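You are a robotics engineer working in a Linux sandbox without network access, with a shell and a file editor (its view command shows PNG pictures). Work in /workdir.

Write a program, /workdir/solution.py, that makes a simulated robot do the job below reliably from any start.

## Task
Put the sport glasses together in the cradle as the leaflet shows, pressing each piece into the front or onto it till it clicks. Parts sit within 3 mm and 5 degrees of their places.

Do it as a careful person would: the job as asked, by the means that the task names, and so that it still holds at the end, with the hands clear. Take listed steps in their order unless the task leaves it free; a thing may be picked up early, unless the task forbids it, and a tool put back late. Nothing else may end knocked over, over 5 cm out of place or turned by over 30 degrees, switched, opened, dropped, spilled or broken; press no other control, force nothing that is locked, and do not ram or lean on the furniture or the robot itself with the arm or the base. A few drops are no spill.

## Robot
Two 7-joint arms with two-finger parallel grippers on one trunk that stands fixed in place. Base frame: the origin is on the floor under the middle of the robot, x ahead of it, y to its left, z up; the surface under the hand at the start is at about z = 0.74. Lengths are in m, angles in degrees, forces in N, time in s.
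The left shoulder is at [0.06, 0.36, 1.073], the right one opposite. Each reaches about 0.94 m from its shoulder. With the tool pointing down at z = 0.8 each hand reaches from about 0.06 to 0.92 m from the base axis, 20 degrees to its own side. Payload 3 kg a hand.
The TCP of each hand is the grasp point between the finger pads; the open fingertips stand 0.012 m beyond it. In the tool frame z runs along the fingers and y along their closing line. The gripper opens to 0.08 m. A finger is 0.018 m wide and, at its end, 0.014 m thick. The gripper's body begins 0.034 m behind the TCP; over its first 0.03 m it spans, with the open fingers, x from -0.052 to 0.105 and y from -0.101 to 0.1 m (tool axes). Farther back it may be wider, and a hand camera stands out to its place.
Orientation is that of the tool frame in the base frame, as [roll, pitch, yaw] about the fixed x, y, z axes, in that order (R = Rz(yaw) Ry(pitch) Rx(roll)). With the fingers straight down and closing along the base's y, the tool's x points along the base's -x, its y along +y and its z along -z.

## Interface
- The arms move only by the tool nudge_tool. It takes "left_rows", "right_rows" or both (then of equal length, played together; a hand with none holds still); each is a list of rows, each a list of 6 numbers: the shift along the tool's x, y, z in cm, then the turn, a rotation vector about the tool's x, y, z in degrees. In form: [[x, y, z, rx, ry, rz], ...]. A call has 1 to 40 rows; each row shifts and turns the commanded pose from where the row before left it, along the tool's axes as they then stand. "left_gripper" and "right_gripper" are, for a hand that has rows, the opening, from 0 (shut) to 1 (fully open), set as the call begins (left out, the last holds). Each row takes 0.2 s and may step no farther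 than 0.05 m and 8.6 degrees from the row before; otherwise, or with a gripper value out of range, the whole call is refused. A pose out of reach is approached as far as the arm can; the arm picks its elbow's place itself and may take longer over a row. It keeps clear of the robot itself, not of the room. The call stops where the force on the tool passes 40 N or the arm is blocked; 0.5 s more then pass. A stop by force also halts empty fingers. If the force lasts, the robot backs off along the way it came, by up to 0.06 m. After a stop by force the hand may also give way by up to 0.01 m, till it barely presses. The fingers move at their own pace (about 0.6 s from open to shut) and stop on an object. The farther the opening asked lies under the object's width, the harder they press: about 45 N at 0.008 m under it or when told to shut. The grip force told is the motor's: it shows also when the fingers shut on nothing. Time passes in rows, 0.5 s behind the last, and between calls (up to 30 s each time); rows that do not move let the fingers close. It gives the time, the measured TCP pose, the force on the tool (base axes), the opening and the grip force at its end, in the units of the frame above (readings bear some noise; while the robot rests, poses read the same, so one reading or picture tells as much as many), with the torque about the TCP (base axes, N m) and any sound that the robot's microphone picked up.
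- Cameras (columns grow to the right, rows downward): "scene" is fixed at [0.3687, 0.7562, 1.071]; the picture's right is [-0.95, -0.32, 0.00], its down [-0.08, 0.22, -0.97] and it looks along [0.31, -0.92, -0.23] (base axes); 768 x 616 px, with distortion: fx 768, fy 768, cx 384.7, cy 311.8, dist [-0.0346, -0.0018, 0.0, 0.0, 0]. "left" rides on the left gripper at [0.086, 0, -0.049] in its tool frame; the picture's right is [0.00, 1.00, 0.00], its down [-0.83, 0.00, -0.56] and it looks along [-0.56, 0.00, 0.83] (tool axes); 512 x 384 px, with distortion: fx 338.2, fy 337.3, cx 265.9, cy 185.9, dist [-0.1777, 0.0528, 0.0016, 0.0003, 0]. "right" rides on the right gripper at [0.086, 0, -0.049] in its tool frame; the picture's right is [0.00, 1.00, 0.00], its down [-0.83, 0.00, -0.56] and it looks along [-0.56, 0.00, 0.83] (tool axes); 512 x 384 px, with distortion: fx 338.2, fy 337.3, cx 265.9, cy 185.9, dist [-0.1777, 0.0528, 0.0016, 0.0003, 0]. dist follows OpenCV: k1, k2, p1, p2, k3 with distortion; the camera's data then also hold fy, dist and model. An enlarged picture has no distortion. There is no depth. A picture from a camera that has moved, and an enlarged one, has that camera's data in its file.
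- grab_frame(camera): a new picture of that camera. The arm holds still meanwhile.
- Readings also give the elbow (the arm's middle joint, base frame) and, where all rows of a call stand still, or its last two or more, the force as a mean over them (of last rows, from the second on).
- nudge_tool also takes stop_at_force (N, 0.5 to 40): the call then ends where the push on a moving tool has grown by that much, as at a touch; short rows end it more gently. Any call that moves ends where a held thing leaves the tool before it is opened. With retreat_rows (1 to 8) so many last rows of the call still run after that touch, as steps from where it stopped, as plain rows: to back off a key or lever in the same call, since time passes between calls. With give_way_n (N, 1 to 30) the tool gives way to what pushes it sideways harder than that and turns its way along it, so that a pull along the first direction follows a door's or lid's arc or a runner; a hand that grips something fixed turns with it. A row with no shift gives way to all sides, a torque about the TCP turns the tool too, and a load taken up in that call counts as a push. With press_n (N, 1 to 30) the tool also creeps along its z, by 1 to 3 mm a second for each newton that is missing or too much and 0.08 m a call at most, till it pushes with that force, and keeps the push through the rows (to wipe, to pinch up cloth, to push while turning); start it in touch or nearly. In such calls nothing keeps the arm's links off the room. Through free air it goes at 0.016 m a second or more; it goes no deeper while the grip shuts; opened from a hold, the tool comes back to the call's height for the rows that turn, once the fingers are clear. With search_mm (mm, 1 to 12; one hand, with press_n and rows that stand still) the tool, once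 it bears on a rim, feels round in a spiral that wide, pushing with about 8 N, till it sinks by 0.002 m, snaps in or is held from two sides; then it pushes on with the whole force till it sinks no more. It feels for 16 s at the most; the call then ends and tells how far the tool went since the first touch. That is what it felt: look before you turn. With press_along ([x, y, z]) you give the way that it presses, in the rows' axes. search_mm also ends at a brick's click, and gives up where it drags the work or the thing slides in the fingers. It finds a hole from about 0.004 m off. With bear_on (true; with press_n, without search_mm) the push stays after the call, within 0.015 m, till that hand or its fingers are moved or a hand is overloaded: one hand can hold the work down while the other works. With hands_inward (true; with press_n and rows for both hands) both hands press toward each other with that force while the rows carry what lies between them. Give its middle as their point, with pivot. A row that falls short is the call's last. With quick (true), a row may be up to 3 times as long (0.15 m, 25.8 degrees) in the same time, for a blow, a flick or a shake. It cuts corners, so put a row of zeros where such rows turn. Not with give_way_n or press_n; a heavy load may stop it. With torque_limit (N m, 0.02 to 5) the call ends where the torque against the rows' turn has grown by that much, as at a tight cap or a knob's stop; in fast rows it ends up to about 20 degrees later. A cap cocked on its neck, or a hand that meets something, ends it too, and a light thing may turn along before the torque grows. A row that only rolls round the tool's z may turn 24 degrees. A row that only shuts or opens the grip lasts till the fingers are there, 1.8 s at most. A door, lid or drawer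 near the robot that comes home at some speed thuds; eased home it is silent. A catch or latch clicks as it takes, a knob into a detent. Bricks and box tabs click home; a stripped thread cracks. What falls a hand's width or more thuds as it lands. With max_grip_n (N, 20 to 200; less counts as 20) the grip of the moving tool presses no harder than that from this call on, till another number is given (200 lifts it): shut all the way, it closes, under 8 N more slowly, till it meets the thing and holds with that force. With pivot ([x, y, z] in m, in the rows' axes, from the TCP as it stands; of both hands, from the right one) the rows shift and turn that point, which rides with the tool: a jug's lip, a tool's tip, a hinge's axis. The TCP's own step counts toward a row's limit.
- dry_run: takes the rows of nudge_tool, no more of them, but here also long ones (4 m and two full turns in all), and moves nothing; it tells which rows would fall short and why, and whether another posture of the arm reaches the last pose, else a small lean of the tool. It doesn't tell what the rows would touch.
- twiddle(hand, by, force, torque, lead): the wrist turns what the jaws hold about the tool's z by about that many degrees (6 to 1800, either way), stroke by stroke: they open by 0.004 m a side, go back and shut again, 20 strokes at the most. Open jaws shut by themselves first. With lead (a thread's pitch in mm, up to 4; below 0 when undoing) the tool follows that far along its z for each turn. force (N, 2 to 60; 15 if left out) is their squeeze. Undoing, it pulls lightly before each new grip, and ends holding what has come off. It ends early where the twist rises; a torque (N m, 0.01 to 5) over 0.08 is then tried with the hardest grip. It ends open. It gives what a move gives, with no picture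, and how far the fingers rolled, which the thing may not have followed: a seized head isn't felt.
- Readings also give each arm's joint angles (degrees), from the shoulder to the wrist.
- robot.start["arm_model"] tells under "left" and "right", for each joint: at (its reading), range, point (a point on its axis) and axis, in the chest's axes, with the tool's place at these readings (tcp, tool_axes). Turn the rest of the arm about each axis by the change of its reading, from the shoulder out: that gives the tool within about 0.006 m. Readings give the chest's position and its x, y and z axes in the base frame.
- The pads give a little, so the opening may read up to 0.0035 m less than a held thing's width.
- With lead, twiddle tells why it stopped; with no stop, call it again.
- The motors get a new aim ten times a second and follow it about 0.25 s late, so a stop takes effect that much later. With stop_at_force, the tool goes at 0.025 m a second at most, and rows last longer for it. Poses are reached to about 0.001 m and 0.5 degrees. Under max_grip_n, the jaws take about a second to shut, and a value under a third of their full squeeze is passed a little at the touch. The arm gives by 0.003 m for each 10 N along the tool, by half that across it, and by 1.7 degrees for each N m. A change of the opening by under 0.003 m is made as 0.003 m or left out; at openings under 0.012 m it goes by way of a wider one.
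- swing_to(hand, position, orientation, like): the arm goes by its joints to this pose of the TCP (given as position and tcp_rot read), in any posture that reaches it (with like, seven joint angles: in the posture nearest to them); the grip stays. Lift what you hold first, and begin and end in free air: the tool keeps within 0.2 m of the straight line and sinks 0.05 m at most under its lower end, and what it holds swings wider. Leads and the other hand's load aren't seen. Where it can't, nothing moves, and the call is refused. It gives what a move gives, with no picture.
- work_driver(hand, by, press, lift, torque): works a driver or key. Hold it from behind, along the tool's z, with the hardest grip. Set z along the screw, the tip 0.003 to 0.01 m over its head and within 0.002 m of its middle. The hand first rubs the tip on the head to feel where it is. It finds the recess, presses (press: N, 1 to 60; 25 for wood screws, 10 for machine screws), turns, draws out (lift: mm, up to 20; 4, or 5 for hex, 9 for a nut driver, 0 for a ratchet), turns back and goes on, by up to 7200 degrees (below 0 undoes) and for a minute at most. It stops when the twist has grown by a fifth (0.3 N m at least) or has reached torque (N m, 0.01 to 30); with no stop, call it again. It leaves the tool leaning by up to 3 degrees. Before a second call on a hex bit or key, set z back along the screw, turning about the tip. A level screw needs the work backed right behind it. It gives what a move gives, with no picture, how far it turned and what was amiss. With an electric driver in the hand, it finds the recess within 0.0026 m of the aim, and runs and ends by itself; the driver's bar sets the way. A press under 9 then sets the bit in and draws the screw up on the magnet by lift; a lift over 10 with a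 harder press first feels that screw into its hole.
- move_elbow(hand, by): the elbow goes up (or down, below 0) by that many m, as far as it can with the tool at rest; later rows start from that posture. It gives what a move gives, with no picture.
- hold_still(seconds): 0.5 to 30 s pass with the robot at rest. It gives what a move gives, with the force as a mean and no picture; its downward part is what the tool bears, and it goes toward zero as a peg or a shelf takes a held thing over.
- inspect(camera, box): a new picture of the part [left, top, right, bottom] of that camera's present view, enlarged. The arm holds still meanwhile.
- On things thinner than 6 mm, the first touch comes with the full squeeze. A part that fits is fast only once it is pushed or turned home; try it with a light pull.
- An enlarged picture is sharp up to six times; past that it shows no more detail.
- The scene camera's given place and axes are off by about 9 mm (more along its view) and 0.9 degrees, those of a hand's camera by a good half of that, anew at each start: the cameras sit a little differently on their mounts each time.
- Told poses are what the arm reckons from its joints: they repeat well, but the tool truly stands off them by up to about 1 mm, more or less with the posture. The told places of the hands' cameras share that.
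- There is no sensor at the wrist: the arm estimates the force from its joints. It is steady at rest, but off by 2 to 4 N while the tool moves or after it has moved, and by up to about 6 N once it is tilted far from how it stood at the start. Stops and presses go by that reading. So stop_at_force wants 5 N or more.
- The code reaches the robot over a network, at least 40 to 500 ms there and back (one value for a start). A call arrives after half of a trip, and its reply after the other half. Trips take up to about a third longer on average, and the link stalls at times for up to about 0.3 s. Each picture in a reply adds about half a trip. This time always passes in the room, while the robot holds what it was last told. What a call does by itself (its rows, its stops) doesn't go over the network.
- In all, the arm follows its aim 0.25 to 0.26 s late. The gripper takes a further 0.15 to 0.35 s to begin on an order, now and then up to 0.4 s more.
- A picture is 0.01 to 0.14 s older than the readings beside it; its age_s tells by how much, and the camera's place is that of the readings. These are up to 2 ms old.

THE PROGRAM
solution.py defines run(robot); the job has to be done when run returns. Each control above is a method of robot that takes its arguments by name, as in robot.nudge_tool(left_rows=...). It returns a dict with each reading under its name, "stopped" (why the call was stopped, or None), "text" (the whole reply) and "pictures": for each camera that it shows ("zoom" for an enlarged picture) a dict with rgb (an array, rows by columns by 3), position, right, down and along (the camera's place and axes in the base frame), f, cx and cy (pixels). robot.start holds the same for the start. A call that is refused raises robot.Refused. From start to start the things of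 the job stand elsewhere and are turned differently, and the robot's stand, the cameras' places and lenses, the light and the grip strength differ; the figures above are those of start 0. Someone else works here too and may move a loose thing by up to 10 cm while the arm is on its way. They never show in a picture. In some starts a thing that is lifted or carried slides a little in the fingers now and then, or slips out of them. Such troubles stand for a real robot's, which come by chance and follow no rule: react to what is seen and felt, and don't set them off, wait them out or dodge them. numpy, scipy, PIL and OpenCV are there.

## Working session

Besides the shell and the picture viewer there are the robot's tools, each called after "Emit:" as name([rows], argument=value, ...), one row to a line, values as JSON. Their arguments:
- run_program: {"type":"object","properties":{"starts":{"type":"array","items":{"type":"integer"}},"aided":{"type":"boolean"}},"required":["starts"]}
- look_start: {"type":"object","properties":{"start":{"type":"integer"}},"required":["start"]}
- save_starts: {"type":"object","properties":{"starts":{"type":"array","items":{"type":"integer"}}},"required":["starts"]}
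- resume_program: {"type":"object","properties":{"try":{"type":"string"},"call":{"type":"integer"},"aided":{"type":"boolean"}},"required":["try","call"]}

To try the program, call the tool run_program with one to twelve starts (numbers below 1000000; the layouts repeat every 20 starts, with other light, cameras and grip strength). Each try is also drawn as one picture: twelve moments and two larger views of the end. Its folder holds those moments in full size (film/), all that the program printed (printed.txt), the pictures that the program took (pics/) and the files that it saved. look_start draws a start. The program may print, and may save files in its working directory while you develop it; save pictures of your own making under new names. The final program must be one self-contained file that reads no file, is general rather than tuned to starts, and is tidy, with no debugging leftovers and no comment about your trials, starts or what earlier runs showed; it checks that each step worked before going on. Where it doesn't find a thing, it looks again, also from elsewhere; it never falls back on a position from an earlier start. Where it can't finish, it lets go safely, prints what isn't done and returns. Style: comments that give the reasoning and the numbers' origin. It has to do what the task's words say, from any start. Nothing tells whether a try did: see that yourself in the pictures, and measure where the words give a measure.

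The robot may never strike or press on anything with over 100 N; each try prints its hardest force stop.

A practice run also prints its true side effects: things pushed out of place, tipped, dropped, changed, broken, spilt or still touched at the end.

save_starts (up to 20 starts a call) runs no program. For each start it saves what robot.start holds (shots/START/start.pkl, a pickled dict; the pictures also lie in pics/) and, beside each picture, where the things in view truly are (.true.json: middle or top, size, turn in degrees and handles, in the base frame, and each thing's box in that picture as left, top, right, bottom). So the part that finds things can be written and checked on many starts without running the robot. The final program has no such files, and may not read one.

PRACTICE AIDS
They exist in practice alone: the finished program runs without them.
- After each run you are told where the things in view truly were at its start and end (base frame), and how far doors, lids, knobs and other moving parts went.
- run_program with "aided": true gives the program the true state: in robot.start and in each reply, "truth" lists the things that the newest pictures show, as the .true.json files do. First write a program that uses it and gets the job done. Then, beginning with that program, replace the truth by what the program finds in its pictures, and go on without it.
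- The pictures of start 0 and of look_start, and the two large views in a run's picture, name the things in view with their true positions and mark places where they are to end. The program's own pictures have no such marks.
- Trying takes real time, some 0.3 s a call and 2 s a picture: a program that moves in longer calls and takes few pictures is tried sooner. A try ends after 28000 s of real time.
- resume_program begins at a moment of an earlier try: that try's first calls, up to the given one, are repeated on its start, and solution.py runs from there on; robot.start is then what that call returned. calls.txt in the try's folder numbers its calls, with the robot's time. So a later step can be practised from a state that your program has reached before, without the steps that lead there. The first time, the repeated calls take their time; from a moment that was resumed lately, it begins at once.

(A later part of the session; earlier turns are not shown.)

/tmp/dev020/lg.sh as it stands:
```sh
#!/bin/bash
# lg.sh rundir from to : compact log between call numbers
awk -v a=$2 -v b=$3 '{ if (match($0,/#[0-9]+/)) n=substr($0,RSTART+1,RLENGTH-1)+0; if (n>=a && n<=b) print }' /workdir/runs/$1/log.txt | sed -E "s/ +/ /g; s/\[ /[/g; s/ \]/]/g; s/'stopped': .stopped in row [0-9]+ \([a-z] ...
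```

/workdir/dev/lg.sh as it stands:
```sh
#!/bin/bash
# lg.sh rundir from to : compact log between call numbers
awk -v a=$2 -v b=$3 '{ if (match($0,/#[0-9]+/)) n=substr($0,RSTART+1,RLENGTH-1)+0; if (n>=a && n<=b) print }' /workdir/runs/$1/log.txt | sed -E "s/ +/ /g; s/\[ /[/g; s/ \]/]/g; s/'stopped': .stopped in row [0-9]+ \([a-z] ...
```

Emit:
run_program(starts=[4,7,8,10,11,12,14,15,16,17,19,22], aided=true)

```text
start 4: the program ran to its end; ended at 1612 s after 924 calls; force stops 0; side effects: none; picture: runs/022_start4/film.png
truly, at the start (base frame, m): frame front middle [0.636, 0.267, 0.767], turned -92.0 degrees; left mirror lens middle [0.52, 0.241, 0.764], turned -92.0 degrees; nose pad middle [0.685, 0.001, 0.744], turned -84.0 degrees; brow pad middle [0.416, -0.212, 0.746], turned -155.0 degrees; side shield middle [0.539, -0.13, 0.772], turned -92.0 degrees; left sport temple middle [0.618, -0.127, 0.816], turned -92.0 degrees; ear grip middle [0.325, -0.02, 0.744], turned -88.0 degrees; right mirror lens middle [0.522, 0.326, 0.764], turned -92.0 degrees; nose pad middle [0.371, 0.054, 0.753], turned -32.0 degrees; brow pad middle [0.619, -0.023, 0.753], turned -3.0 degrees; side shield middle [0.541, -0.044, 0.772], turned -92.0 degrees; right sport temple middle [0.62, -0.052, 0.816], turned -92.0 degrees; ear grip middle [0.622, -0.182, 0.749], turned -92.0 degrees; brown mailer left lid wing middle [0.561, -0.277, 0.741], turned to 0.0 degrees (shut 90.0, open 0.0); glazing cradle middle [0.532, 0.098, 0.759], turned -92.0 degrees; brown mailer tuck flap middle [0.678, -0.351, 0.741], turned to -0.0 degrees (shut 90.0, open 0.0)
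truly, at the end (base frame, m): frame front middle [0.536, 0.099, 0.769], turned -93.0 degrees; left mirror lens middle [0.531, 0.062, 0.766], turned -93.0 degrees; nose pad middle [0.53, 0.088, 0.774], turned -93.0 degrees; brow pad middle [0.557, 0.064, 0.774], turned -93.0 degrees; side shield middle [0.525, 0.029, 0.789], turned -93.0 degrees; left sport temple middle [0.547, 0.031, 0.833], turned -91.0 degrees; ear grip middle [0.549, 0.162, 0.889], turned 88.0 degrees; right mirror lens middle [0.535, 0.136, 0.766], turned -93.0 degrees; nose pad middle [0.531, 0.11, 0.774], turned -93.0 degrees; brow pad middle [0.561, 0.132, 0.774], turned -93.0 degrees; side shield middle [0.532, 0.17, 0.789], turned -93.0 degrees; right sport temple middle [0.554, 0.166, 0.833], turned -93.0 degrees; ear grip middle [0.543, 0.035, 0.889], turned -91.0 degrees
truly, parts that move: brown mailer left lid wing turns from 90 (shut) to 0 (open) degrees: 0 at the start, 0 to 0 on the way, 0 at the end; brown mailer tuck flap turns from 90 (shut) to 0 (open) degrees: -0 at the start, -0 to -0 on the way, -0 at the end; brown mailer left inner wall turns from 90 (shut) to 0 (open) degrees: 0 at the start, 0 to 0 on the way, 0 at the end; brown mailer left wall top turns from 90 (shut) to 0 (open) degrees: 0 at the start, 0 to 0 on the way, -0 at the end; brown mailer left back ear turns from 90 (shut) to 0 (open) degrees: 0 at the start, 0 to 0 on the way, 0 at the end; brown mailer lid turns from 90 (shut) to 0 (open) degrees: -0 at the start, -0 to -0 on the way, -0 at the end
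calls 924 real 1550 llnnbbssttee

start 7: the program ran to its end; ended at 1530 s after 940 calls; force stops 0; side effects: none; picture: runs/022_start7/film.png
truly, at the start (base frame, m): frame front middle [0.763, 0.226, 0.767], turned -85.0 degrees; left mirror lens middle [0.65, 0.186, 0.764], turned -85.0 degrees; nose pad middle [0.758, -0.034, 0.753], turned 19.0 degrees; brow pad middle [0.608, -0.119, 0.753], turned -122.0 degrees; side shield middle [0.712, -0.181, 0.772], turned -85.0 degrees; left sport temple middle [0.791, -0.168, 0.816], turned -85.0 degrees; ear grip middle [0.711, -0.159, 0.753], turned 127.0 degrees; right mirror lens middle [0.643, 0.27, 0.764], turned -85.0 degrees; nose pad middle [0.602, 0.013, 0.753], turned -23.0 degrees; brow pad middle [0.634, -0.313, 0.747], turned 164.0 degrees; side shield middle [0.705, -0.095, 0.772], turned -85.0 degrees; right sport temple middle [0.784, -0.093, 0.816], turned -85.0 degrees; ear grip middle [0.741, 0.086, 0.753], turned -53.0 degrees; brown mailer left inner wall middle [0.618, -0.319, 0.741], turned to 0.0 degrees (shut 90.0, open 0.0); brown mailer left wall top middle [0.619, -0.353, 0.741], turned to 0.0 degrees (shut 90.0, open 0.0); glasses job board middle [0.654, 0.043, 0.754], turned -85.0 degrees
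truly, at the end (base frame, m): frame front middle [0.683, 0.046, 0.769], turned -86.0 degrees; left mirror lens middle [0.683, 0.008, 0.766], turned -86.0 degrees; nose pad middle [0.677, 0.056, 0.774], turned -86.0 degrees; brow pad middle [0.704, 0.081, 0.774], turned -86.0 degrees; side shield middle [0.681, -0.025, 0.789], turned -85.0 degrees; left sport temple middle [0.703, -0.021, 0.833], turned -86.0 degrees; ear grip middle [0.698, -0.017, 0.889], turned -87.0 degrees; right mirror lens middle [0.677, 0.082, 0.766], turned -86.0 degrees; nose pad middle [0.679, 0.034, 0.774], turned 96.0 degrees; brow pad middle [0.709, 0.013, 0.774], turned -85.0 degrees; side shield middle [0.67, 0.115, 0.789], turned -87.0 degrees; right sport temple middle [0.692, 0.114, 0.833], turned -86.0 degrees; ear grip middle [0.689, 0.11, 0.889], turned 94.0 degrees
truly, parts that move: brown mailer left inner wall turns from 90 (shut) to 0 (open) degrees: 0 at the start, 0 to 0 on the way, 0 at the end; brown mailer left wall top turns from 90 (shut) to 0 (open) degrees: 0 at the start, 0 to 0 on the way, -0 at the end; brown mailer left outer wall turns from 90 (shut) to 0 (open) degrees: -0 at the start, -0 to -0 on the way, -0 at the end; brown mailer left back ear turns from 90 (shut) to 0 (open) degrees: 0 at the start, 0 to 0 on the way, 0 at the end
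calls 940 real 1605 llnnbbssttee

start 8: the program ran to its end; ended at 2234 s after 1377 calls; force stops 0; side effects: none; picture: runs/022_start8/film.png
truly, at the start (base frame, m): frame front middle [0.706, 0.237, 0.767], turned -92.0 degrees; left mirror lens middle [0.589, 0.212, 0.764], turned -92.0 degrees; nose pad middle [0.509, -0.074, 0.753], turned -32.0 degrees; brow pad middle [0.502, 0.126, 0.753], turned 93.0 degrees; side shield middle [0.605, -0.16, 0.772], turned -92.0 degrees; left sport temple middle [0.684, -0.157, 0.816], turned -92.0 degrees; ear grip middle [0.782, -0.174, 0.744], turned -58.0 degrees; right mirror lens middle [0.592, 0.296, 0.764], turned -92.0 degrees; nose pad middle [0.595, 0.259, 0.753], turned 22.0 degrees; brow pad middle [0.712, -0.024, 0.753], turned 35.0 degrees; side shield middle [0.608, -0.074, 0.772], turned -92.0 degrees; right sport temple middle [0.687, -0.082, 0.816], turned -92.0 degrees; ear grip middle [0.698, 0.116, 0.753], turned -44.0 degrees; brown mailer left inner wall middle [0.528, -0.25, 0.741], turned to 0.0 degrees (shut 90.0, open 0.0); brown mailer left wall top middle [0.526, -0.284, 0.741], turned to 0.0 degrees (shut 90.0, open 0.0); brown mailer left back ear middle [0.614, -0.331, 0.741], turned to 0.0 degrees (shut 90.0, open 0.0)
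truly, at the end (base frame, m): frame front middle [0.606, 0.068, 0.769], turned -92.0 degrees; left mirror lens middle [0.602, 0.031, 0.766], turned -92.0 degrees; nose pad middle [0.601, 0.057, 0.774], turned -91.0 degrees; brow pad middle [0.631, 0.101, 0.774], turned -93.0 degrees; side shield middle [0.596, -0.002, 0.789], turned -91.0 degrees; left sport temple middle [0.618, 0.0, 0.833], turned -92.0 degrees; ear grip middle [0.445, 0.154, 0.753], turned -4.0 degrees; right mirror lens middle [0.604, 0.105, 0.766], turned -92.0 degrees; nose pad middle [0.601, 0.079, 0.774], turned 88.0 degrees; brow pad middle [0.628, 0.033, 0.774], turned -92.0 degrees; side shield middle [0.601, 0.139, 0.789], turned -92.0 degrees; right sport temple middle [0.623, 0.135, 0.833], turned -91.0 degrees; ear grip middle [0.619, 0.131, 0.889], turned 89.0 degrees
truly, parts that move: brown mailer left inner wall turns from 90 (shut) to 0 (open) degrees: 0 at the start, 0 to 0 on the way, 0 at the end; brown mailer left wall top turns from 90 (shut) to 0 (open) degrees: 0 at the start, 0 to 0 on the way, 0 at the end; brown mailer left back ear turns from 90 (shut) to 0 (open) degrees: 0 at the start, 0 to 0 on the way, 0 at the end; brown mailer left lid wing turns from 90 (shut) to 0 (open) degrees: 0 at the start, 0 to 0 on the way, 0 at the end
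Trying again: the brow pad is not where it was
Trying again: the temple's end was not seen
Trying again: the temple's end was not seen
The right arm keeps its posture: it found no way there; nothing moved
The right arm keeps its posture: it found no way there; nothing moved
Trying again: the temple's end was not seen
Trying again: the temple's end was not seen
The right arm keeps its posture: it found no way there; nothing moved
The right arm keeps its posture: it found no way there; nothing moved
Trying again: the temple's end was not seen
Trying again: the temple's end was not seen
The right arm keeps its posture: it found no way there; nothing moved
The right arm keeps its posture: it found no way there; nothing moved
Trying again: the temple's end was not seen
Trying again: the temple's end was not seen
The right arm keeps its posture: it found no way there; nothing moved
The right arm keeps its posture: it found no way there; nothing moved
Trying again: the temple's end was not seen
Trying again: the temple's end was not seen
The right arm keeps its posture: it found no way there; nothing moved
The right arm keeps its posture: it found no way there; nothing moved
Trying again: the temple's end was not seen
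Trying again: the temple's end was not seen
The right arm keeps its posture: it found no way there; nothing moved
The right arm keeps its posture: it found no way there; nothing moved
Trying again: the temple's end was not seen
Giving up: the ear grip could not be fitted. Not fitted: ear grip.
calls 1377 real 2212 llnnbbsstte-

start 10: the program ran to its end; ended at 599 s after 295 calls; force stops 2, the hardest at 40 N; side effects: none; picture: runs/022_start10/film.png
truly, at the start (base frame, m): frame front middle [0.669, 0.131, 0.767], turned -94.0 degrees; left mirror lens middle [0.551, 0.109, 0.764], turned -94.0 degrees; nose pad middle [0.604, 0.162, 0.753], turned -35.0 degrees; brow pad middle [0.591, -0.362, 0.744], turned 37.0 degrees; side shield middle [0.556, -0.263, 0.772], turned -94.0 degrees; left sport temple middle [0.636, -0.262, 0.816], turned -94.0 degrees; ear grip middle [0.389, -0.319, 0.746], turned 95.0 degrees; right mirror lens middle [0.557, 0.194, 0.764], turned -94.0 degrees; nose pad middle [0.469, 0.078, 0.753], turned -37.0 degrees; brow pad middle [0.38, -0.172, 0.753], turned -119.0 degrees; side shield middle [0.562, -0.177, 0.772], turned -94.0 degrees; right sport temple middle [0.641, -0.188, 0.816], turned -94.0 degrees; ear grip middle [0.704, -0.169, 0.75], turned -1.0 degrees; glazing cradle middle [0.558, -0.034, 0.759], turned -94.0 degrees; glasses job board middle [0.533, -0.032, 0.754], turned -94.0 degrees; brown mailer left back ear middle [0.521, -0.428, 0.741], turned to 0.0 degrees (shut 90.0, open 0.0)
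truly, at the end (base frame, m): frame front middle [0.56, -0.033, 0.769], turned -93.0 degrees; left mirror lens middle [0.552, 0.11, 0.764], turned -94.0 degrees; nose pad middle [0.605, 0.163, 0.753], turned -43.0 degrees; brow pad middle [0.591, -0.362, 0.744], turned 37.0 degrees; side shield middle [0.556, -0.262, 0.772], turned -94.0 degrees; left sport temple middle [0.636, -0.261, 0.816], turned -94.0 degrees; ear grip middle [0.389, -0.319, 0.746], turned 95.0 degrees; right mirror lens middle [0.559, 0.004, 0.767], turned -93.0 degrees; nose pad middle [0.47, 0.078, 0.753], turned -44.0 degrees; brow pad middle [0.381, -0.171, 0.753], turned -119.0 degrees; side shield middle [0.562, -0.176, 0.772], turned -94.0 degrees; right sport temple middle [0.641, -0.188, 0.816], turned -94.0 degrees; ear grip middle [0.704, -0.169, 0.75], turned -4.0 degrees
truly, parts that move: brown mailer left back ear turns from 90 (shut) to 0 (open) degrees: 0 at the start, 0 to 0 on the way, 0 at the end; brown mailer left inner wall turns from 90 (shut) to 0 (open) degrees: 0 at the start, 0 to 0 on the way, 0 at the end; brown mailer left wall top turns from 90 (shut) to 0 (open) degrees: 0 at the start, 0 to 0 on the way, 0 at the end; brown mailer left lid wing turns from 90 (shut) to 0 (open) degrees: 0 at the start, 0 to 0 on the way, 0 at the end; brown mailer lid turns from 90 (shut) to 0 (open) degrees: -0 at the start, -0 to -0 on the way, -0 at the end; brown mailer left outer wall turns from 90 (shut) to 0 (open) degrees: -0 at the start, -0 to -0 on the way, -0 at the end
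Trying again: the lens did not click
Trying again: the jaws missed the lens
Trying again: no grip on the lens is free
Trying again: no grip on the lens is free
Trying again: no grip on the lens is free
Trying again: no grip on the lens is free
Trying again: no grip on the lens is free
Trying again: no grip on the lens is free
Trying again: no grip on the lens is free
Trying again: no grip on the lens is free
Trying again: no grip on the lens is free
Trying again: no grip on the lens is free
Trying again: no grip on the lens is free
Trying again: no grip on the lens is free
Giving up: the lens could not be fitted. Not fitted: lens, lens, nose pad, nose pad, brow pad, brow pad, side shield, side shield, temple, temple, ear grip, ear grip.
calls 295 real 707 ------------

start 11: the program ran to its end; ended at 1769 s after 955 calls; force stops 0; side effects: none; picture: runs/022_start11/film.png
truly, at the start (base frame, m): frame front middle [0.803, 0.229, 0.767], turned -92.0 degrees; left mirror lens middle [0.686, 0.204, 0.764], turned -92.0 degrees; nose pad middle [0.536, 0.285, 0.753], turned 17.0 degrees; brow pad middle [0.782, -0.271, 0.744], turned -118.0 degrees; side shield middle [0.701, -0.167, 0.772], turned -92.0 degrees; left sport temple middle [0.78, -0.165, 0.816], turned -92.0 degrees; ear grip middle [0.821, 0.03, 0.753], turned -12.0 degrees; right mirror lens middle [0.689, 0.289, 0.764], turned -92.0 degrees; nose pad middle [0.782, 0.068, 0.753], turned 29.0 degrees; brow pad middle [0.837, -0.27, 0.744], turned 103.0 degrees; side shield middle [0.704, -0.081, 0.772], turned -92.0 degrees; right sport temple middle [0.783, -0.09, 0.816], turned -92.0 degrees; ear grip middle [0.631, 0.167, 0.753], turned 114.0 degrees; brown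 mailer left front ear middle [0.532, -0.331, 0.741], turned to -0.0 degrees (shut 90.0, open 0.0); glazing cradle middle [0.696, 0.061, 0.759], turned -92.0 degrees; glasses job board middle [0.671, 0.062, 0.754], turned -92.0 degrees
truly, at the end (base frame, m): frame front middle [0.703, 0.059, 0.769], turned -92.0 degrees; left mirror lens middle [0.699, 0.022, 0.766], turned -92.0 degrees; nose pad middle [0.699, 0.071, 0.774], turned 89.0 degrees; brow pad middle [0.726, 0.025, 0.774], turned -92.0 degrees; side shield middle [0.694, -0.011, 0.789], turned -92.0 degrees; left sport temple middle [0.716, -0.009, 0.833], turned -91.0 degrees; ear grip middle [0.716, 0.123, 0.889], turned 89.0 degrees; right mirror lens middle [0.701, 0.097, 0.766], turned -92.0 degrees; nose pad middle [0.698, 0.048, 0.774], turned -92.0 degrees; brow pad middle [0.728, 0.093, 0.774], turned -92.0 degrees; side shield middle [0.698, 0.13, 0.789], turned -90.0 degrees; right sport temple middle [0.72, 0.127, 0.833], turned -92.0 degrees; ear grip middle [0.712, -0.004, 0.889], turned -91.0 degrees
truly, parts that move: brown mailer left front ear turns from 90 (shut) to 0 (open) degrees: -0 at the start, -0 to -0 on the way, -0 at the end; brown mailer left inner wall turns from 90 (shut) to 0 (open) degrees: 0 at the start, 0 to 0 on the way, 0 at the end; brown mailer left lid wing turns from 90 (shut) to 0 (open) degrees: 0 at the start, 0 to 0 on the way, 0 at the end; brown mailer left back ear turns from 90 (shut) to 0 (open) degrees: 0 at the start, 0 to 0 on the way, 0 at the end; brown mailer lid turns from 90 (shut) to 0 (open) degrees: -0 at the start, -0 to -0 on the way, -0 at the end; brown mailer left wall top turns from 90 (shut) to 0 (open) degrees: 0 at the start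, 0 to 0 on the way, 0 at the end
Trying again: the ear grip is not where it was
calls 955 real 1632 llnnbbssttee

start 12: the program ran to its end; ended at 1641 s after 991 calls; force stops 0; side effects: none; picture: runs/022_start12/film.png
truly, at the start (base frame, m): frame front middle [0.713, 0.247, 0.767], turned -89.0 degrees; left mirror lens middle [0.597, 0.216, 0.764], turned -89.0 degrees; nose pad middle [0.636, 0.258, 0.753], turned -26.0 degrees; brow pad middle [0.602, -0.105, 0.753], turned 153.0 degrees; side shield middle [0.633, -0.154, 0.772], turned -89.0 degrees; left sport temple middle [0.712, -0.147, 0.816], turned -89.0 degrees; ear grip middle [0.625, -0.185, 0.753], turned -35.0 degrees; right mirror lens middle [0.596, 0.3, 0.764], turned -89.0 degrees; nose pad middle [0.478, 0.264, 0.753], turned 31.0 degrees; brow pad middle [0.489, 0.144, 0.753], turned 165.0 degrees; side shield middle [0.631, -0.068, 0.772], turned -89.0 degrees; right sport temple middle [0.711, -0.073, 0.816], turned -89.0 degrees; ear grip middle [0.718, 0.099, 0.753], turned -82.0 degrees; brown mailer left inner wall middle [0.561, -0.248, 0.741], turned to 0.0 degrees (shut 90.0, open 0.0); brown mailer left wall top middle [0.561, -0.283, 0.741], turned to 0.0 degrees (shut 90.0, open 0.0); glazing cradle middle [0.616, 0.073, 0.759], turned -89.0 degrees
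truly, at the end (base frame, m): frame front middle [0.621, 0.074, 0.769], turned -91.0 degrees; left mirror lens middle [0.617, 0.036, 0.766], turned -91.0 degrees; nose pad middle [0.616, 0.085, 0.774], turned -90.0 degrees; brow pad middle [0.643, 0.039, 0.774], turned 89.0 degrees; side shield middle [0.612, 0.003, 0.789], turned -90.0 degrees; left sport temple middle [0.634, 0.006, 0.833], turned -90.0 degrees; ear grip middle [0.632, 0.137, 0.889], turned 91.0 degrees; right mirror lens middle [0.618, 0.111, 0.766], turned -91.0 degrees; nose pad middle [0.616, 0.063, 0.774], turned 89.0 degrees; brow pad middle [0.644, 0.107, 0.774], turned -91.0 degrees; side shield middle [0.614, 0.144, 0.789], turned -91.0 degrees; right sport temple middle [0.636, 0.141, 0.833], turned -91.0 degrees; ear grip middle [0.63, 0.01, 0.889], turned -90.0 degrees
truly, parts that move: brown mailer left inner wall turns from 90 (shut) to 0 (open) degrees: 0 at the start, 0 to 0 on the way, 0 at the end; brown mailer left wall top turns from 90 (shut) to 0 (open) degrees: 0 at the start, 0 to 0 on the way, 0 at the end; brown mailer left back ear turns from 90 (shut) to 0 (open) degrees: 0 at the start, 0 to 0 on the way, 0 at the end; brown mailer left lid wing turns from 90 (shut) to 0 (open) degrees: 0 at the start, 0 to 0 on the way, 0 at the end; brown mailer left outer wall turns from 90 (shut) to 0 (open) degrees: -0 at the start, -0 to -0 on the way, -0 at the end
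Trying again: the brow pad is not where it was
calls 991 real 1561 llnnbbssttee

start 14: the program ran to its end; ended at 1447 s after 891 calls; force stops 0; side effects: none; picture: runs/022_start14/film.png
truly, at the start (base frame, m): frame front middle [0.736, 0.294, 0.767], turned -86.0 degrees; left mirror lens middle [0.623, 0.256, 0.764], turned -86.0 degrees; nose pad middle [0.658, 0.314, 0.753], turned 33.0 degrees; brow pad middle [0.551, 0.198, 0.753], turned -133.0 degrees; side shield middle [0.68, -0.112, 0.772], turned -86.0 degrees; left sport temple middle [0.759, -0.1, 0.816], turned -86.0 degrees; ear grip middle [0.515, 0.066, 0.753], turned -19.0 degrees; right mirror lens middle [0.616, 0.34, 0.764], turned -86.0 degrees; nose pad middle [0.551, 0.338, 0.753], turned 16.0 degrees; brow pad middle [0.552, -0.207, 0.747], turned 39.0 degrees; side shield middle [0.674, -0.026, 0.772], turned -86.0 degrees; right sport temple middle [0.753, -0.026, 0.816], turned -86.0 degrees; ear grip middle [0.78, 0.152, 0.753], turned -76.0 degrees; brown mailer left inner wall middle [0.518, -0.242, 0.741], turned to 0.0 degrees (shut 90.0, open 0.0); brown mailer left wall top middle [0.529, -0.275, 0.741], turned to 0.0 degrees (shut 90.0, open 0.0); glazing cradle middle [0.65, 0.115, 0.759], turned -86.0 degrees
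truly, at the end (base frame, m): frame front middle [0.654, 0.114, 0.769], turned -85.0 degrees; left mirror lens middle [0.655, 0.077, 0.766], turned -86.0 degrees; nose pad middle [0.649, 0.125, 0.774], turned 95.0 degrees; brow pad middle [0.675, 0.15, 0.774], turned -85.0 degrees; side shield middle [0.653, 0.043, 0.789], turned -86.0 degrees; left sport temple middle [0.674, 0.048, 0.833], turned -85.0 degrees; ear grip middle [0.67, 0.052, 0.889], turned -85.0 degrees; right mirror lens middle [0.649, 0.151, 0.766], turned -86.0 degrees; nose pad middle [0.65, 0.103, 0.774], turned 95.0 degrees; brow pad middle [0.68, 0.082, 0.774], turned -85.0 degrees; side shield middle [0.641, 0.184, 0.789], turned -85.0 degrees; right sport temple middle [0.664, 0.183, 0.833], turned -85.0 degrees; ear grip middle [0.66, 0.178, 0.889], turned 96.0 degrees
truly, parts that move: brown mailer left inner wall turns from 90 (shut) to 0 (open) degrees: 0 at the start, 0 to 0 on the way, 0 at the end; brown mailer left wall top turns from 90 (shut) to 0 (open) degrees: 0 at the start, 0 to 0 on the way, -0 at the end; brown mailer left lid wing turns from 90 (shut) to 0 (open) degrees: 0 at the start, 0 to 0 on the way, 0 at the end; brown mailer tuck flap turns from 90 (shut) to 0 (open) degrees: -0 at the start, -0 to -0 on the way, -0 at the end; brown mailer left back ear turns from 90 (shut) to 0 (open) degrees: 0 at the start, 0 to 0 on the way, 0 at the end; brown mailer left outer wall turns from 90 (shut) to 0 (open) degrees: -0 at the start, -0 to -0 on the way, -0 at the end
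calls 891 real 1418 llnnbbssttee

start 15: the program ran to its end; ended at 1543 s after 918 calls; force stops 0; side effects: none; picture: runs/022_start15/film.png
truly, at the start (base frame, m): frame front middle [0.795, 0.271, 0.767], turned -84.0 degrees; left mirror lens middle [0.683, 0.229, 0.764], turned -84.0 degrees; nose pad middle [0.611, 0.353, 0.744], turned -75.0 degrees; brow pad middle [0.77, -0.07, 0.753], turned -2.0 degrees; side shield middle [0.751, -0.136, 0.772], turned -84.0 degrees; left sport temple middle [0.829, -0.122, 0.816], turned -84.0 degrees; ear grip middle [0.778, 0.15, 0.753], turned -7.0 degrees; right mirror lens middle [0.674, 0.313, 0.764], turned -84.0 degrees; nose pad middle [0.576, 0.053, 0.753], turned -27.0 degrees; brow pad middle [0.631, 0.236, 0.753], turned -145.0 degrees; side shield middle [0.742, -0.051, 0.772], turned -84.0 degrees; right sport temple middle [0.822, -0.048, 0.816], turned -84.0 degrees; ear grip middle [0.857, -0.201, 0.744], turned 50.0 degrees; brown mailer left front ear middle [0.607, -0.323, 0.741], turned to -0.0 degrees (shut 90.0, open 0.0); brown mailer left inner wall middle [0.688, -0.236, 0.741], turned to 0.0 degrees (shut 90.0, open 0.0); brown mailer left wall top middle [0.691, -0.27, 0.741], turned to 0.0 degrees (shut 90.0, open 0.0)
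truly, at the end (base frame, m): frame front middle [0.719, 0.089, 0.769], turned -86.0 degrees; left mirror lens middle [0.719, 0.051, 0.766], turned -86.0 degrees; nose pad middle [0.715, 0.077, 0.774], turned -86.0 degrees; brow pad middle [0.74, 0.124, 0.774], turned -86.0 degrees; side shield middle [0.717, 0.018, 0.789], turned -85.0 degrees; left sport temple middle [0.739, 0.022, 0.833], turned -87.0 degrees; ear grip middle [0.735, 0.026, 0.889], turned -87.0 degrees; right mirror lens middle [0.714, 0.125, 0.766], turned -86.0 degrees; nose pad middle [0.714, 0.099, 0.774], turned 94.0 degrees; brow pad middle [0.745, 0.056, 0.774], turned 94.0 degrees; side shield middle [0.707, 0.158, 0.789], turned -85.0 degrees; right sport temple middle [0.729, 0.157, 0.833], turned -85.0 degrees; ear grip middle [0.725, 0.153, 0.889], turned 94.0 degrees
truly, parts that move: brown mailer left front ear turns from 90 (shut) to 0 (open) degrees: -0 at the start, -0 to -0 on the way, -0 at the end; brown mailer left inner wall turns from 90 (shut) to 0 (open) degrees: 0 at the start, 0 to 0 on the way, 0 at the end; brown mailer left wall top turns from 90 (shut) to 0 (open) degrees: 0 at the start, 0 to 0 on the way, 0 at the end; left temple of the red display sunglasses turns from 88 (shut) to 0 (open) degrees: 88.1 at the start, 88.1 to 88.1 on the way, 88.1 at the end; brown mailer left back ear turns from 90 (shut) to 0 (open) degrees: 0 at the start, 0 to 0 on the way, 0 at the end; brown mailer left lid wing turns from 90 (shut) to 0 (open) degrees: 0 at the start, 0 to 0 on the way, 0 at the end
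calls 918 real 1470 llnnbbssttee

start 16: the program ran to its end; ended at 1661 s after 1030 calls; force stops 0; side effects: none; picture: runs/022_start16/film.png
truly, at the start (base frame, m): frame front middle [0.799, 0.218, 0.767], turned -94.0 degrees; left mirror lens middle [0.681, 0.196, 0.764], turned -94.0 degrees; nose pad middle [0.553, -0.002, 0.753], turned 8.0 degrees; brow pad middle [0.485, 0.006, 0.752], turned -6.0 degrees; side shield middle [0.685, -0.176, 0.772], turned -94.0 degrees; left sport temple middle [0.765, -0.175, 0.816], turned -94.0 degrees; ear grip middle [0.603, 0.141, 0.753], turned -66.0 degrees; right mirror lens middle [0.687, 0.281, 0.764], turned -94.0 degrees; nose pad middle [0.488, 0.25, 0.744], turned 27.0 degrees; brow pad middle [0.534, -0.266, 0.747], turned 102.0 degrees; side shield middle [0.691, -0.09, 0.772], turned -94.0 degrees; right sport temple middle [0.77, -0.101, 0.816], turned -94.0 degrees; ear grip middle [0.762, 0.042, 0.753], turned -95.0 degrees; brown mailer left inner wall middle [0.574, -0.28, 0.741], turned to 0.0 degrees (shut 90.0, open 0.0); brown mailer left wall top middle [0.574, -0.314, 0.741], turned to 0.0 degrees (shut 90.0, open 0.0); brown mailer left outer wall middle [0.574, -0.349, 0.741], turned to -0.0 degrees (shut 90.0, open 0.0)
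truly, at the end (base frame, m): frame front middle [0.692, 0.052, 0.769], turned -93.0 degrees; left mirror lens middle [0.687, 0.015, 0.766], turned -94.0 degrees; nose pad middle [0.687, 0.063, 0.774], turned 88.0 degrees; brow pad middle [0.713, 0.017, 0.774], turned -93.0 degrees; side shield middle [0.68, -0.018, 0.789], turned -93.0 degrees; left sport temple middle [0.702, -0.016, 0.833], turned -92.0 degrees; ear grip middle [0.698, -0.012, 0.889], turned -93.0 degrees; right mirror lens middle [0.691, 0.089, 0.766], turned -93.0 degrees; nose pad middle [0.686, 0.041, 0.774], turned 87.0 degrees; brow pad middle [0.717, 0.084, 0.774], turned 88.0 degrees; side shield middle [0.689, 0.123, 0.789], turned -92.0 degrees; right sport temple middle [0.71, 0.119, 0.833], turned -95.0 degrees; ear grip middle [0.706, 0.115, 0.889], turned 88.0 degrees
truly, parts that move: brown mailer left inner wall turns from 90 (shut) to 0 (open) degrees: 0 at the start, 0 to 0 on the way, 0 at the end; brown mailer left wall top turns from 90 (shut) to 0 (open) degrees: 0 at the start, 0 to 0 on the way, -0 at the end; brown mailer left outer wall turns from 90 (shut) to 0 (open) degrees: -0 at the start, -0 to -0 on the way, 0 at the end; brown mailer left back ear turns from 90 (shut) to 0 (open) degrees: 0 at the start, 0 to 0 on the way, 0 at the end; brown mailer left lid wing turns from 90 (shut) to 0 (open) degrees: 0 at the start, 0 to 0 on the way, 0 at the end
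calls 1030 real 1674 llnnbbssttee

start 17: the program ran to its end; ended at 1596 s after 885 calls; force stops 0; side effects: none; picture: runs/022_start17/film.png
truly, at the start (base frame, m): frame front middle [0.765, 0.248, 0.767], turned -84.0 degrees; left mirror lens middle [0.653, 0.207, 0.764], turned -84.0 degrees; nose pad middle [0.456, 0.186, 0.744], turned -2.0 degrees; brow pad middle [0.642, -0.195, 0.753], turned -15.0 degrees; side shield middle [0.721, -0.159, 0.772], turned -84.0 degrees; left sport temple middle [0.799, -0.145, 0.816], turned -84.0 degrees; ear grip middle [0.535, -0.057, 0.753], turned -129.0 degrees; right mirror lens middle [0.644, 0.291, 0.764], turned -84.0 degrees; nose pad middle [0.553, -0.029, 0.753], turned 27.0 degrees; brow pad middle [0.764, 0.072, 0.753], turned 106.0 degrees; side shield middle [0.712, -0.073, 0.772], turned -84.0 degrees; right sport temple middle [0.791, -0.071, 0.816], turned -84.0 degrees; ear grip middle [0.475, 0.156, 0.752], turned -174.0 degrees; brown mailer left inner wall middle [0.657, -0.259, 0.741], turned to 0.0 degrees (shut 90.0, open 0.0); brown mailer left wall top middle [0.661, -0.293, 0.741], turned to 0.0 degrees (shut 90.0, open 0.0); brown mailer left outer wall middle [0.664, -0.328, 0.741], turned to -0.0 degrees (shut 90.0, open 0.0)
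truly, at the end (base frame, m): frame front middle [0.689, 0.066, 0.769], turned -84.0 degrees; left mirror lens middle [0.69, 0.029, 0.766], turned -83.0 degrees; nose pad middle [0.685, 0.055, 0.774], turned 96.0 degrees; brow pad middle [0.708, 0.102, 0.774], turned -84.0 degrees; side shield middle [0.689, -0.005, 0.789], turned -84.0 degrees; left sport temple middle [0.711, 0.001, 0.833], turned -84.0 degrees; ear grip middle [0.693, 0.13, 0.889], turned 96.0 degrees; right mirror lens middle [0.682, 0.103, 0.766], turned -84.0 degrees; nose pad middle [0.683, 0.077, 0.774], turned 97.0 degrees; brow pad middle [0.716, 0.035, 0.774], turned -84.0 degrees; side shield middle [0.674, 0.135, 0.789], turned -84.0 degrees; right sport temple middle [0.696, 0.135, 0.833], turned -84.0 degrees; ear grip middle [0.707, 0.004, 0.889], turned -85.0 degrees
truly, parts that move: brown mailer left inner wall turns from 90 (shut) to 0 (open) degrees: 0 at the start, 0 to 0 on the way, 0 at the end; brown mailer left wall top turns from 90 (shut) to 0 (open) degrees: 0 at the start, 0 to 0 on the way, 0 at the end; brown mailer left outer wall turns from 90 (shut) to 0 (open) degrees: -0 at the start, -0 to -0 on the way, -0 at the end; brown mailer left back ear turns from 90 (shut) to 0 (open) degrees: 0 at the start, 0 to 0 on the way, 0 at the end; brown mailer left lid wing turns from 90 (shut) to 0 (open) degrees: 0 at the start, 0 to 0 on the way, 0 at the end
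calls 885 real 1560 llnnbbssttee

start 19: the program ran to its end; ended at 1527 s after 965 calls; force stops 0; side effects: none; picture: runs/022_start19/film.png
truly, at the start (base frame, m): frame front middle [0.691, 0.132, 0.767], turned -90.0 degrees; left mirror lens middle [0.576, 0.102, 0.764], turned -90.0 degrees; nose pad middle [0.516, 0.15, 0.753], turned 32.0 degrees; brow pad middle [0.434, -0.337, 0.744], turned 3.0 degrees; side shield middle [0.606, -0.269, 0.772], turned -90.0 degrees; left sport temple middle [0.686, -0.263, 0.816], turned -90.0 degrees; ear grip middle [0.385, -0.199, 0.749], turned -180.0 degrees; right mirror lens middle [0.575, 0.187, 0.764], turned -90.0 degrees; nose pad middle [0.373, 0.07, 0.744], turned -40.0 degrees; brow pad middle [0.75, -0.038, 0.745], turned -104.0 degrees; side shield middle [0.606, -0.183, 0.772], turned -90.0 degrees; right sport temple middle [0.686, -0.188, 0.816], turned -90.0 degrees; ear grip middle [0.463, -0.066, 0.753], turned 62.0 degrees; glazing cradle middle [0.592, -0.041, 0.759], turned -90.0 degrees; nose rest middle [0.621, 0.334, 0.776], turned -90.0 degrees; nose rest middle [0.681, 0.334, 0.776], turned -90.0 degrees
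truly, at the end (base frame, m): frame front middle [0.596, -0.041, 0.769], turned -90.0 degrees; left mirror lens middle [0.593, -0.078, 0.766], turned -90.0 degrees; nose pad middle [0.591, -0.052, 0.774], turned 90.0 degrees; brow pad middle [0.619, -0.074, 0.774], turned -90.0 degrees; side shield middle [0.588, -0.111, 0.789], turned -91.0 degrees; left sport temple middle [0.61, -0.108, 0.833], turned -89.0 degrees; ear grip middle [0.606, 0.023, 0.889], turned -89.0 degrees; right mirror lens middle [0.593, -0.003, 0.766], turned -90.0 degrees; nose pad middle [0.591, -0.029, 0.774], turned -90.0 degrees; brow pad middle [0.619, -0.006, 0.774], turned 90.0 degrees; side shield middle [0.588, 0.03, 0.789], turned -90.0 degrees; right sport temple middle [0.61, 0.027, 0.833], turned -90.0 degrees; ear grip middle [0.606, -0.104, 0.889], turned -89.0 degrees
truly, parts that move: brown mailer left inner wall turns from 90 (shut) to 0 (open) degrees: 0 at the start, 0 to 0 on the way, 0 at the end; brown mailer left front ear turns from 90 (shut) to 0 (open) degrees: -0 at the start, -0 to -0 on the way, -0 at the end; brown mailer left wall top turns from 90 (shut) to 0 (open) degrees: 0 at the start, 0 to 0 on the way, 0 at the end; brown mailer left back ear turns from 90 (shut) to 0 (open) degrees: 0 at the start, 0 to 0 on the way, 0 at the end; brown mailer left lid wing turns from 90 (shut) to 0 (open) degrees: 0 at the start, 0 to 0 on the way, 0 at the end
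calls 965 real 1507 llnnbbssttee

start 22: the program ran to its end; ended at 1639 s after 914 calls; force stops 0; side effects: none; picture: runs/022_start22/film.png
truly, at the start (base frame, m): frame front middle [0.791, 0.183, 0.767], turned -97.0 degrees; left mirror lens middle [0.673, 0.168, 0.764], turned -97.0 degrees; nose pad middle [0.549, -0.048, 0.753], turned -24.0 degrees; brow pad middle [0.482, -0.112, 0.753], turned 178.0 degrees; side shield middle [0.659, -0.204, 0.772], turned -97.0 degrees; left sport temple middle [0.738, -0.207, 0.816], turned -97.0 degrees; ear grip middle [0.781, -0.156, 0.753], turned 75.0 degrees; right mirror lens middle [0.683, 0.252, 0.764], turned -97.0 degrees; nose pad middle [0.699, 0.205, 0.753], turned 21.0 degrees; brow pad middle [0.481, 0.0, 0.753], turned -81.0 degrees; side shield middle [0.669, -0.118, 0.772], turned -97.0 degrees; right sport temple middle [0.747, -0.133, 0.816], turned -97.0 degrees; ear grip middle [0.571, -0.136, 0.753], turned -128.0 degrees; brown mailer left front ear middle [0.477, -0.354, 0.741], turned to -0.0 degrees (shut 90.0, open 0.0); brown mailer left inner wall middle [0.575, -0.287, 0.741], turned to 0.0 degrees (shut 90.0, open 0.0); brown mailer left wall top middle [0.571, -0.321, 0.741], turned to 0.0 degrees (shut 90.0, open 0.0)
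truly, at the end (base frame, m): frame front middle [0.677, 0.024, 0.769], turned -98.0 degrees; left mirror lens middle [0.669, -0.012, 0.766], turned -98.0 degrees; nose pad middle [0.671, 0.014, 0.774], turned 82.0 degrees; brow pad middle [0.705, 0.055, 0.774], turned -98.0 degrees; side shield middle [0.66, -0.045, 0.789], turned -98.0 degrees; left sport temple middle [0.682, -0.045, 0.833], turned -97.0 degrees; ear grip middle [0.679, -0.04, 0.889], turned -97.0 degrees; right mirror lens middle [0.68, 0.061, 0.766], turned -98.0 degrees; nose pad middle [0.674, 0.036, 0.774], turned 83.0 degrees; brow pad middle [0.696, -0.013, 0.774], turned -97.0 degrees; side shield middle [0.68, 0.095, 0.789], turned -96.0 degrees; right sport temple middle [0.701, 0.089, 0.833], turned -98.0 degrees; ear grip middle [0.697, 0.086, 0.889], turned 83.0 degrees
truly, parts that move: brown mailer left front ear turns from 90 (shut) to 0 (open) degrees: -0 at the start, -0 to -0 on the way, -0 at the end; brown mailer left inner wall turns from 90 (shut) to 0 (open) degrees: 0 at the start, 0 to 0 on the way, 0 at the end; brown mailer left wall top turns from 90 (shut) to 0 (open) degrees: 0 at the start, 0 to 0 on the way, 0 at the end; brown mailer left lid wing turns from 90 (shut) to 0 (open) degrees: 0 at the start, 0 to 0 on the way, 0 at the end; brown mailer left back ear turns from 90 (shut) to 0 (open) degrees: 0 at the start, 0 to 0 on the way, 0 at the end
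calls 914 real 1627 llnnbbssttee
```

```bash
cd /workdir
dev/lg.sh 022_start10 150 300 170 | grep -v "fit check\|pic p" | awk '/PLAN.*lens/{p=1} p' | head -75
```

```text
PLAN #176 lens r [-228 -16 24 90 0 0.] -> [-38 0 37 90 0 0.] G [-1 0 9.] w 41.0 53.0 True dry 1 1.4s
> pick lens #177
> park #177
 #179 l move 16 to [-400 -250 450 0 0 0.] err [0.7 -1.1 0.1] F [1 -0.9 0.2] w 15.1 0.0 
< park None 
 #181 r move 3 to [399.99 -250.04 450.1 0.01 -0.06 0.02] err [-0.1 0 0.5] F [-0.5 1.4 3.4] w 79.9 0.1 
 #182 r go 3 to [399.98 -250.05 450.2 0.01 -0.1 0.04] err [0 0 0.4] F [-0.5 1.4 3.3] w 52.9 0.2 
 #183 r move 22 to [-228.5 -16.3 69 90 0 0.] err [-0.2 1.2 1.] F [-0.8 -0.2 1.8] w 52.9 0.1 
> check lens #183
< check True [-227.35 -15.61 15 0 0 0.34] TRUE-est [-0.4 0 0.] tilt 0 yaw -0
 #185 r move 6 to [-228.35 -15.62 48 90.34 0 0.] err [-0.2 0.9 0.6] F [-1 0.3 1.1] w 52.9 0.1 
 #186 r move 6 to [-228.2 -16.34 35.51 90.51 -0.02 -0.07] err [-0.2 0.6 -0.3] F [0.3 1 3.5] w 52.9 0.0 
 #187 r move 5 to [-228.22 -16.14 28.24 90.52 -0.01 -0.04] err [0 0.2 0.4] F [-0.3 1.8 2.9] w 52.9 0.1 
 #188 r touch 6 to [-228.32 -15.82 23.71 90.52 0 -0.01] err [0 0.6 0.1] F [-1.4 1.4 3.9] w 52.9 0.0 f5.0 
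 #189 r jaws 4 to [-228.32 -15.82 23.71 90.52 0 -0.01] err [0 0.6 -0.] F [-1.3 1.4 3.9] w 40.2 17.8 {'max_grip_n': 20} 
 #190 r jaws 1 to [-228.32 -15.82 23.71 90.52 0 -0.01] err [0 0.6 -0.] F [-1.4 1.4 3.9] w 40.2 17.7 
 #191 r touch 11 to [-228.32 -15.82 43.71 90.52 0 -0.01] err [-0.3 0 -0.4] F [-0.1 0 1.6] w 40.2 17.8 f10.0 
 #192 r move 4 to [-228.32 -15.82 68.71 90.52 0 -0.01] err [-0.2 -0.4 -0.3] F [0 2.4 -0.2] w 40.2 17.7 
< pick True [-227.35 -15.61 15 0 0 0.34] 
> insert lens #192
> check_hold lens #192
 #194 r move 9 to [-38.3 -68.88 70.31 89.84 0 0.] err [-0.1 0.1 -0.7] F [-0.4 2.4 2.3] w 40.2 18.1 
< check_hold None [-227.35 -15.61 15 0 0 0.34] TRUE-est [-1.1 0.2 0.2] tilt 0 yaw -0
 #197 r move 6 to [-32.97 -0.59 70.33 90.41 -0.18 0.18] err [0.1 -0.1 -0.4] F [-0.2 2.6 3.3] w 40.2 18.2 
> check front #197
< check True [0.29 2.87 14 0 0 -0.11] TRUE-est [-0.8 -0.2 -0.2] tilt 0 yaw -0
> lay_in lens #198
SEAT [-32.54 -0.05 25.33 90.46 -0.18 0.18]
 #199 r move 6 to [-32.54 -0.05 50.83 90.46 -0.18 0.18] err [0 -0.1 -0.2] F [-0.1 0.6 1.2] w 40.2 18.3 
 #200 r move 5 to [-32.5 -0.01 44.95 90.56 -0.09 0.18] err [-0.1 0.1 -0.3] F [-1.5 1.4 2.3] w 40.2 17.8 
 #201 r move 5 to [-32.44 -0.15 42.04 90.52 -0.13 0.18] err [-0.3 0.1 -0.9] F [-0.6 1.3 1.8] w 40.2 18.3 
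 #202 r move 4 to [-32.25 -0.16 40.01 90.48 -0.16 0.18] err [-0.5 0.2 0.4] F [-0.8 2.4 1.2] w 40.2 18.6 
 #203 r touch 26 to [-32.09 -0.26 20.03 90.45 -0.18 0.18] err [-0.5 0.7 16.7] F [0.4 1.4 2.4] w 40.2 18.1 f8.0 {STOP}
 #204 r jaws 4 to [-32.31 -0.14 36.78 90.45 -0.18 0.18] err [-0.4 0.1 0.1] F [-0.4 -0.3 4.] w 46.2 0.1 
 #205 r jaws 1 to [-32.31 -0.14 36.78 90.45 -0.18 0.18] err [-0.4 0.1 0.1] F [-0.5 -0.2 4.1] w 46.2 0.1 
 #206 r move 5 to [-32.31 -0.14 61.78 90.45 -0.18 0.18] err [0.1 -0.4 -0.9] F [-0.8 0.2 0.4] w 46.2 0.0 
 #207 r move 3 to [-32.26 -0.58 80.88 90.73 -0.08 0.29] err [-0.3 -0.3 0.5] F [-0.6 1.4 1.2] w 46.2 0.0 
< lay_in None [-36.92 0.04 16.6 0 0 -0.11] 
> press_lens lens #207
 #210 r move 3 to [-32.4 -0.74 81.13 90.73 -0.08 0.29] err [-0.1 -0.2 0.2] F [-0.6 1.4 1.1] w 46.2 0.1 
 #211 r go 3 to [-32.45 -0.79 81.21 90.73 -0.08 0.29] err [-0.1 -0.1 0.1] F [-0.6 1.4 1.1] w 0.0 14.8 
 #212 r move 8 to [-36.92 0.04 74.8 60 0 0.] err [0 0.3 0.2] F [-0.6 0.1 2.2] w 0.0 15.4 
 #213 r move 6 to [-36.92 0.04 41.8 60 0 0.] err [0 0.6 0.3] F [-1.4 0.8 3.7] w 0.0 15.0 
 #214 r touch 22 to [-36.88 -0.43 24.58 60.06 0.14 -0.08] err [-0.3 1 8.4] F [-0.5 1.8 1.1] w 0.0 14.8 f5.0 {STOP}
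> push #214
 #215 r push 1 to [-36.9 -0.15 32.98 59.99 -0.04 0.02] err [-0.3 0.7 0.1] F [-0.6 2.1 0.6] w 0.0 15.2 
 #216 r touch 20 to [-36.9 -0.15 17.3 59.99 -0.04 0.02] err [-0.2 0.8 15.6] F [-0.5 2.8 3.9] w 0.0 14.7 f16.0 {STOP}
 #217 r push 1 to [-36.9 -0.15 32.88 59.99 -0.04 0.02] err [-0.3 0.7 -0.] F [-0.9 2.9 2.6] w 0.0 14.7 
 #218 r touch 27 to [-36.9 -0.15 11.8 59.99 -0.04 0.02] err [-0.3 0.9 21.1] F [1.8 0.6 6.5] w 0.0 15.3 f27.0 {STOP}
 #219 r push 1 to [-36.9 -0.15 32.88 59.99 -0.04 0.02] err [-0.3 0.9 0.] F [1.4 1.2 5.4] w 0.0 15.3 
 #220 r touch 31 to [-36.9 -0.15 8.8 59.99 -0.04 0.02] err [-0.5 1.2 24.] F [0.2 1.6 6.3] w 0.0 15.0 f33.0 {STOP}
< push False 
> rub_in #220
 #221 r rub_in 15 to [-36.9 -0.15 28.28 59.99 -0.04 0.02] err [-0.9 1.4 4.6] F [2.5 0.8 13.5] w 0.0 15.6 
 #222 r rub_in 15 to [-36.9 -0.15 28.38 59.99 -0.04 0.02] err [-1 1.4 4.5] F [2.4 0.8 13.3] w 0.0 15.8 
 #223 r rub_in 15 to [-36.9 -0.15 28.37 59.99 -0.04 0.02] err [-1 1.4 4.5] F [2.5 0.8 13.2] w 0.0 15.0 
 #224 r rub_in 15 to [-36.9 -0.15 28.37 59.99 -0.04 0.02] err [-1 1.6 4.6] F [1.7 0.3 13.8] w 0.0 15.1 
 #225 r rub_in 15 to [-36.9 -0.15 28.47 59.99 -0.04 0.02] err [-0.6 1.3 4.4] F [1.7 0.4 15.2] w 0.0 15.3 
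 #226 r rub_in 15 to [-36.9 -0.15 28.38 59.99 -0.04 0.02] err [-0.8 1.5 4.2] F [2.1 -1.1 14.9] w 0.0 15.1 
 #227 r rub_in 15 to [-36.9 -0.15 28.08 59.99 -0.04 0.02] err [-0.9 0.4 4.6] F [0.4 1.9 3.9] w 0.0 0.0 {'stopped': 'stopped in row 8 (right hand): the force on the tool p
 #228 r rub_in 15 to [-36.9 -0.15 28.18 59.99 -0.04 0.02] err [0.4 2.5 4.6] F [-0.7 2.7 4.3] w 0.0 0.1 {'stopped': 'stopped in row 8 (right hand): the force on the tool p
< rub_in None 
> push #228
 #229 r push 1 to [-36.55 2.33 32.78 59.93 -0.28 0.] err [0.3 0 0.1] F [-0.7 2.7 2.8] w 0.0 0.3 
 #230 r touch 20 to [-36.55 2.33 17.3 59.93 -0.28 0.] err [0.3 0.3 15.5] F [-0.8 1.2 1.7] w 0.0 0.2 f16.0 {STOP}
 #231 r push 1 to [-36.55 2.33 32.78 59.93 -0.28 0.] err [0.2 0.3 -0.] F [-1 1.4 1.5] w 0.0 0.1 
 #232 r touch 27 to [-36.55 2.33 11.8 59.93 -0.28 0.] err [-0.3 0.5 20.9] F [0 -0.8 4.6] w 0.0 0.1 f27.0 {STOP}
 #233 r push 1 to [-36.55 2.33 32.68 59.93 -0.28 0.] err [-0.2 0.2 0.1] F [-0.4 0.8 4.2] w 0.0 0.0 
 #234 r touch 30 to [-36.55 2.33 8.8 59.93 -0.28 0.] err [-0.5 0.7 23.9] F [0.6 -0.6 8.4] w 0.0 0.2 f33.0 {STOP}
< push False 
 #235 r move 5 to [-36.92 0.04 74.8 60 0 0.] err [0.4 0.4 -1.3] F [-0.4 1.1 2.6] w 0.0 0.0 
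< press_lens False [-36.92 0.04 16.6 0 0 -0.11] 
<! insert Trouble('the lens did not click')
> recover #235
 #236 r recover 3 to [-36.54 0.44 73.48 59.93 -0.08 -0.1] err [-0.1 0.1 -0.] F [-0.4 1.2 2.6] w 0.0 0.0 
```

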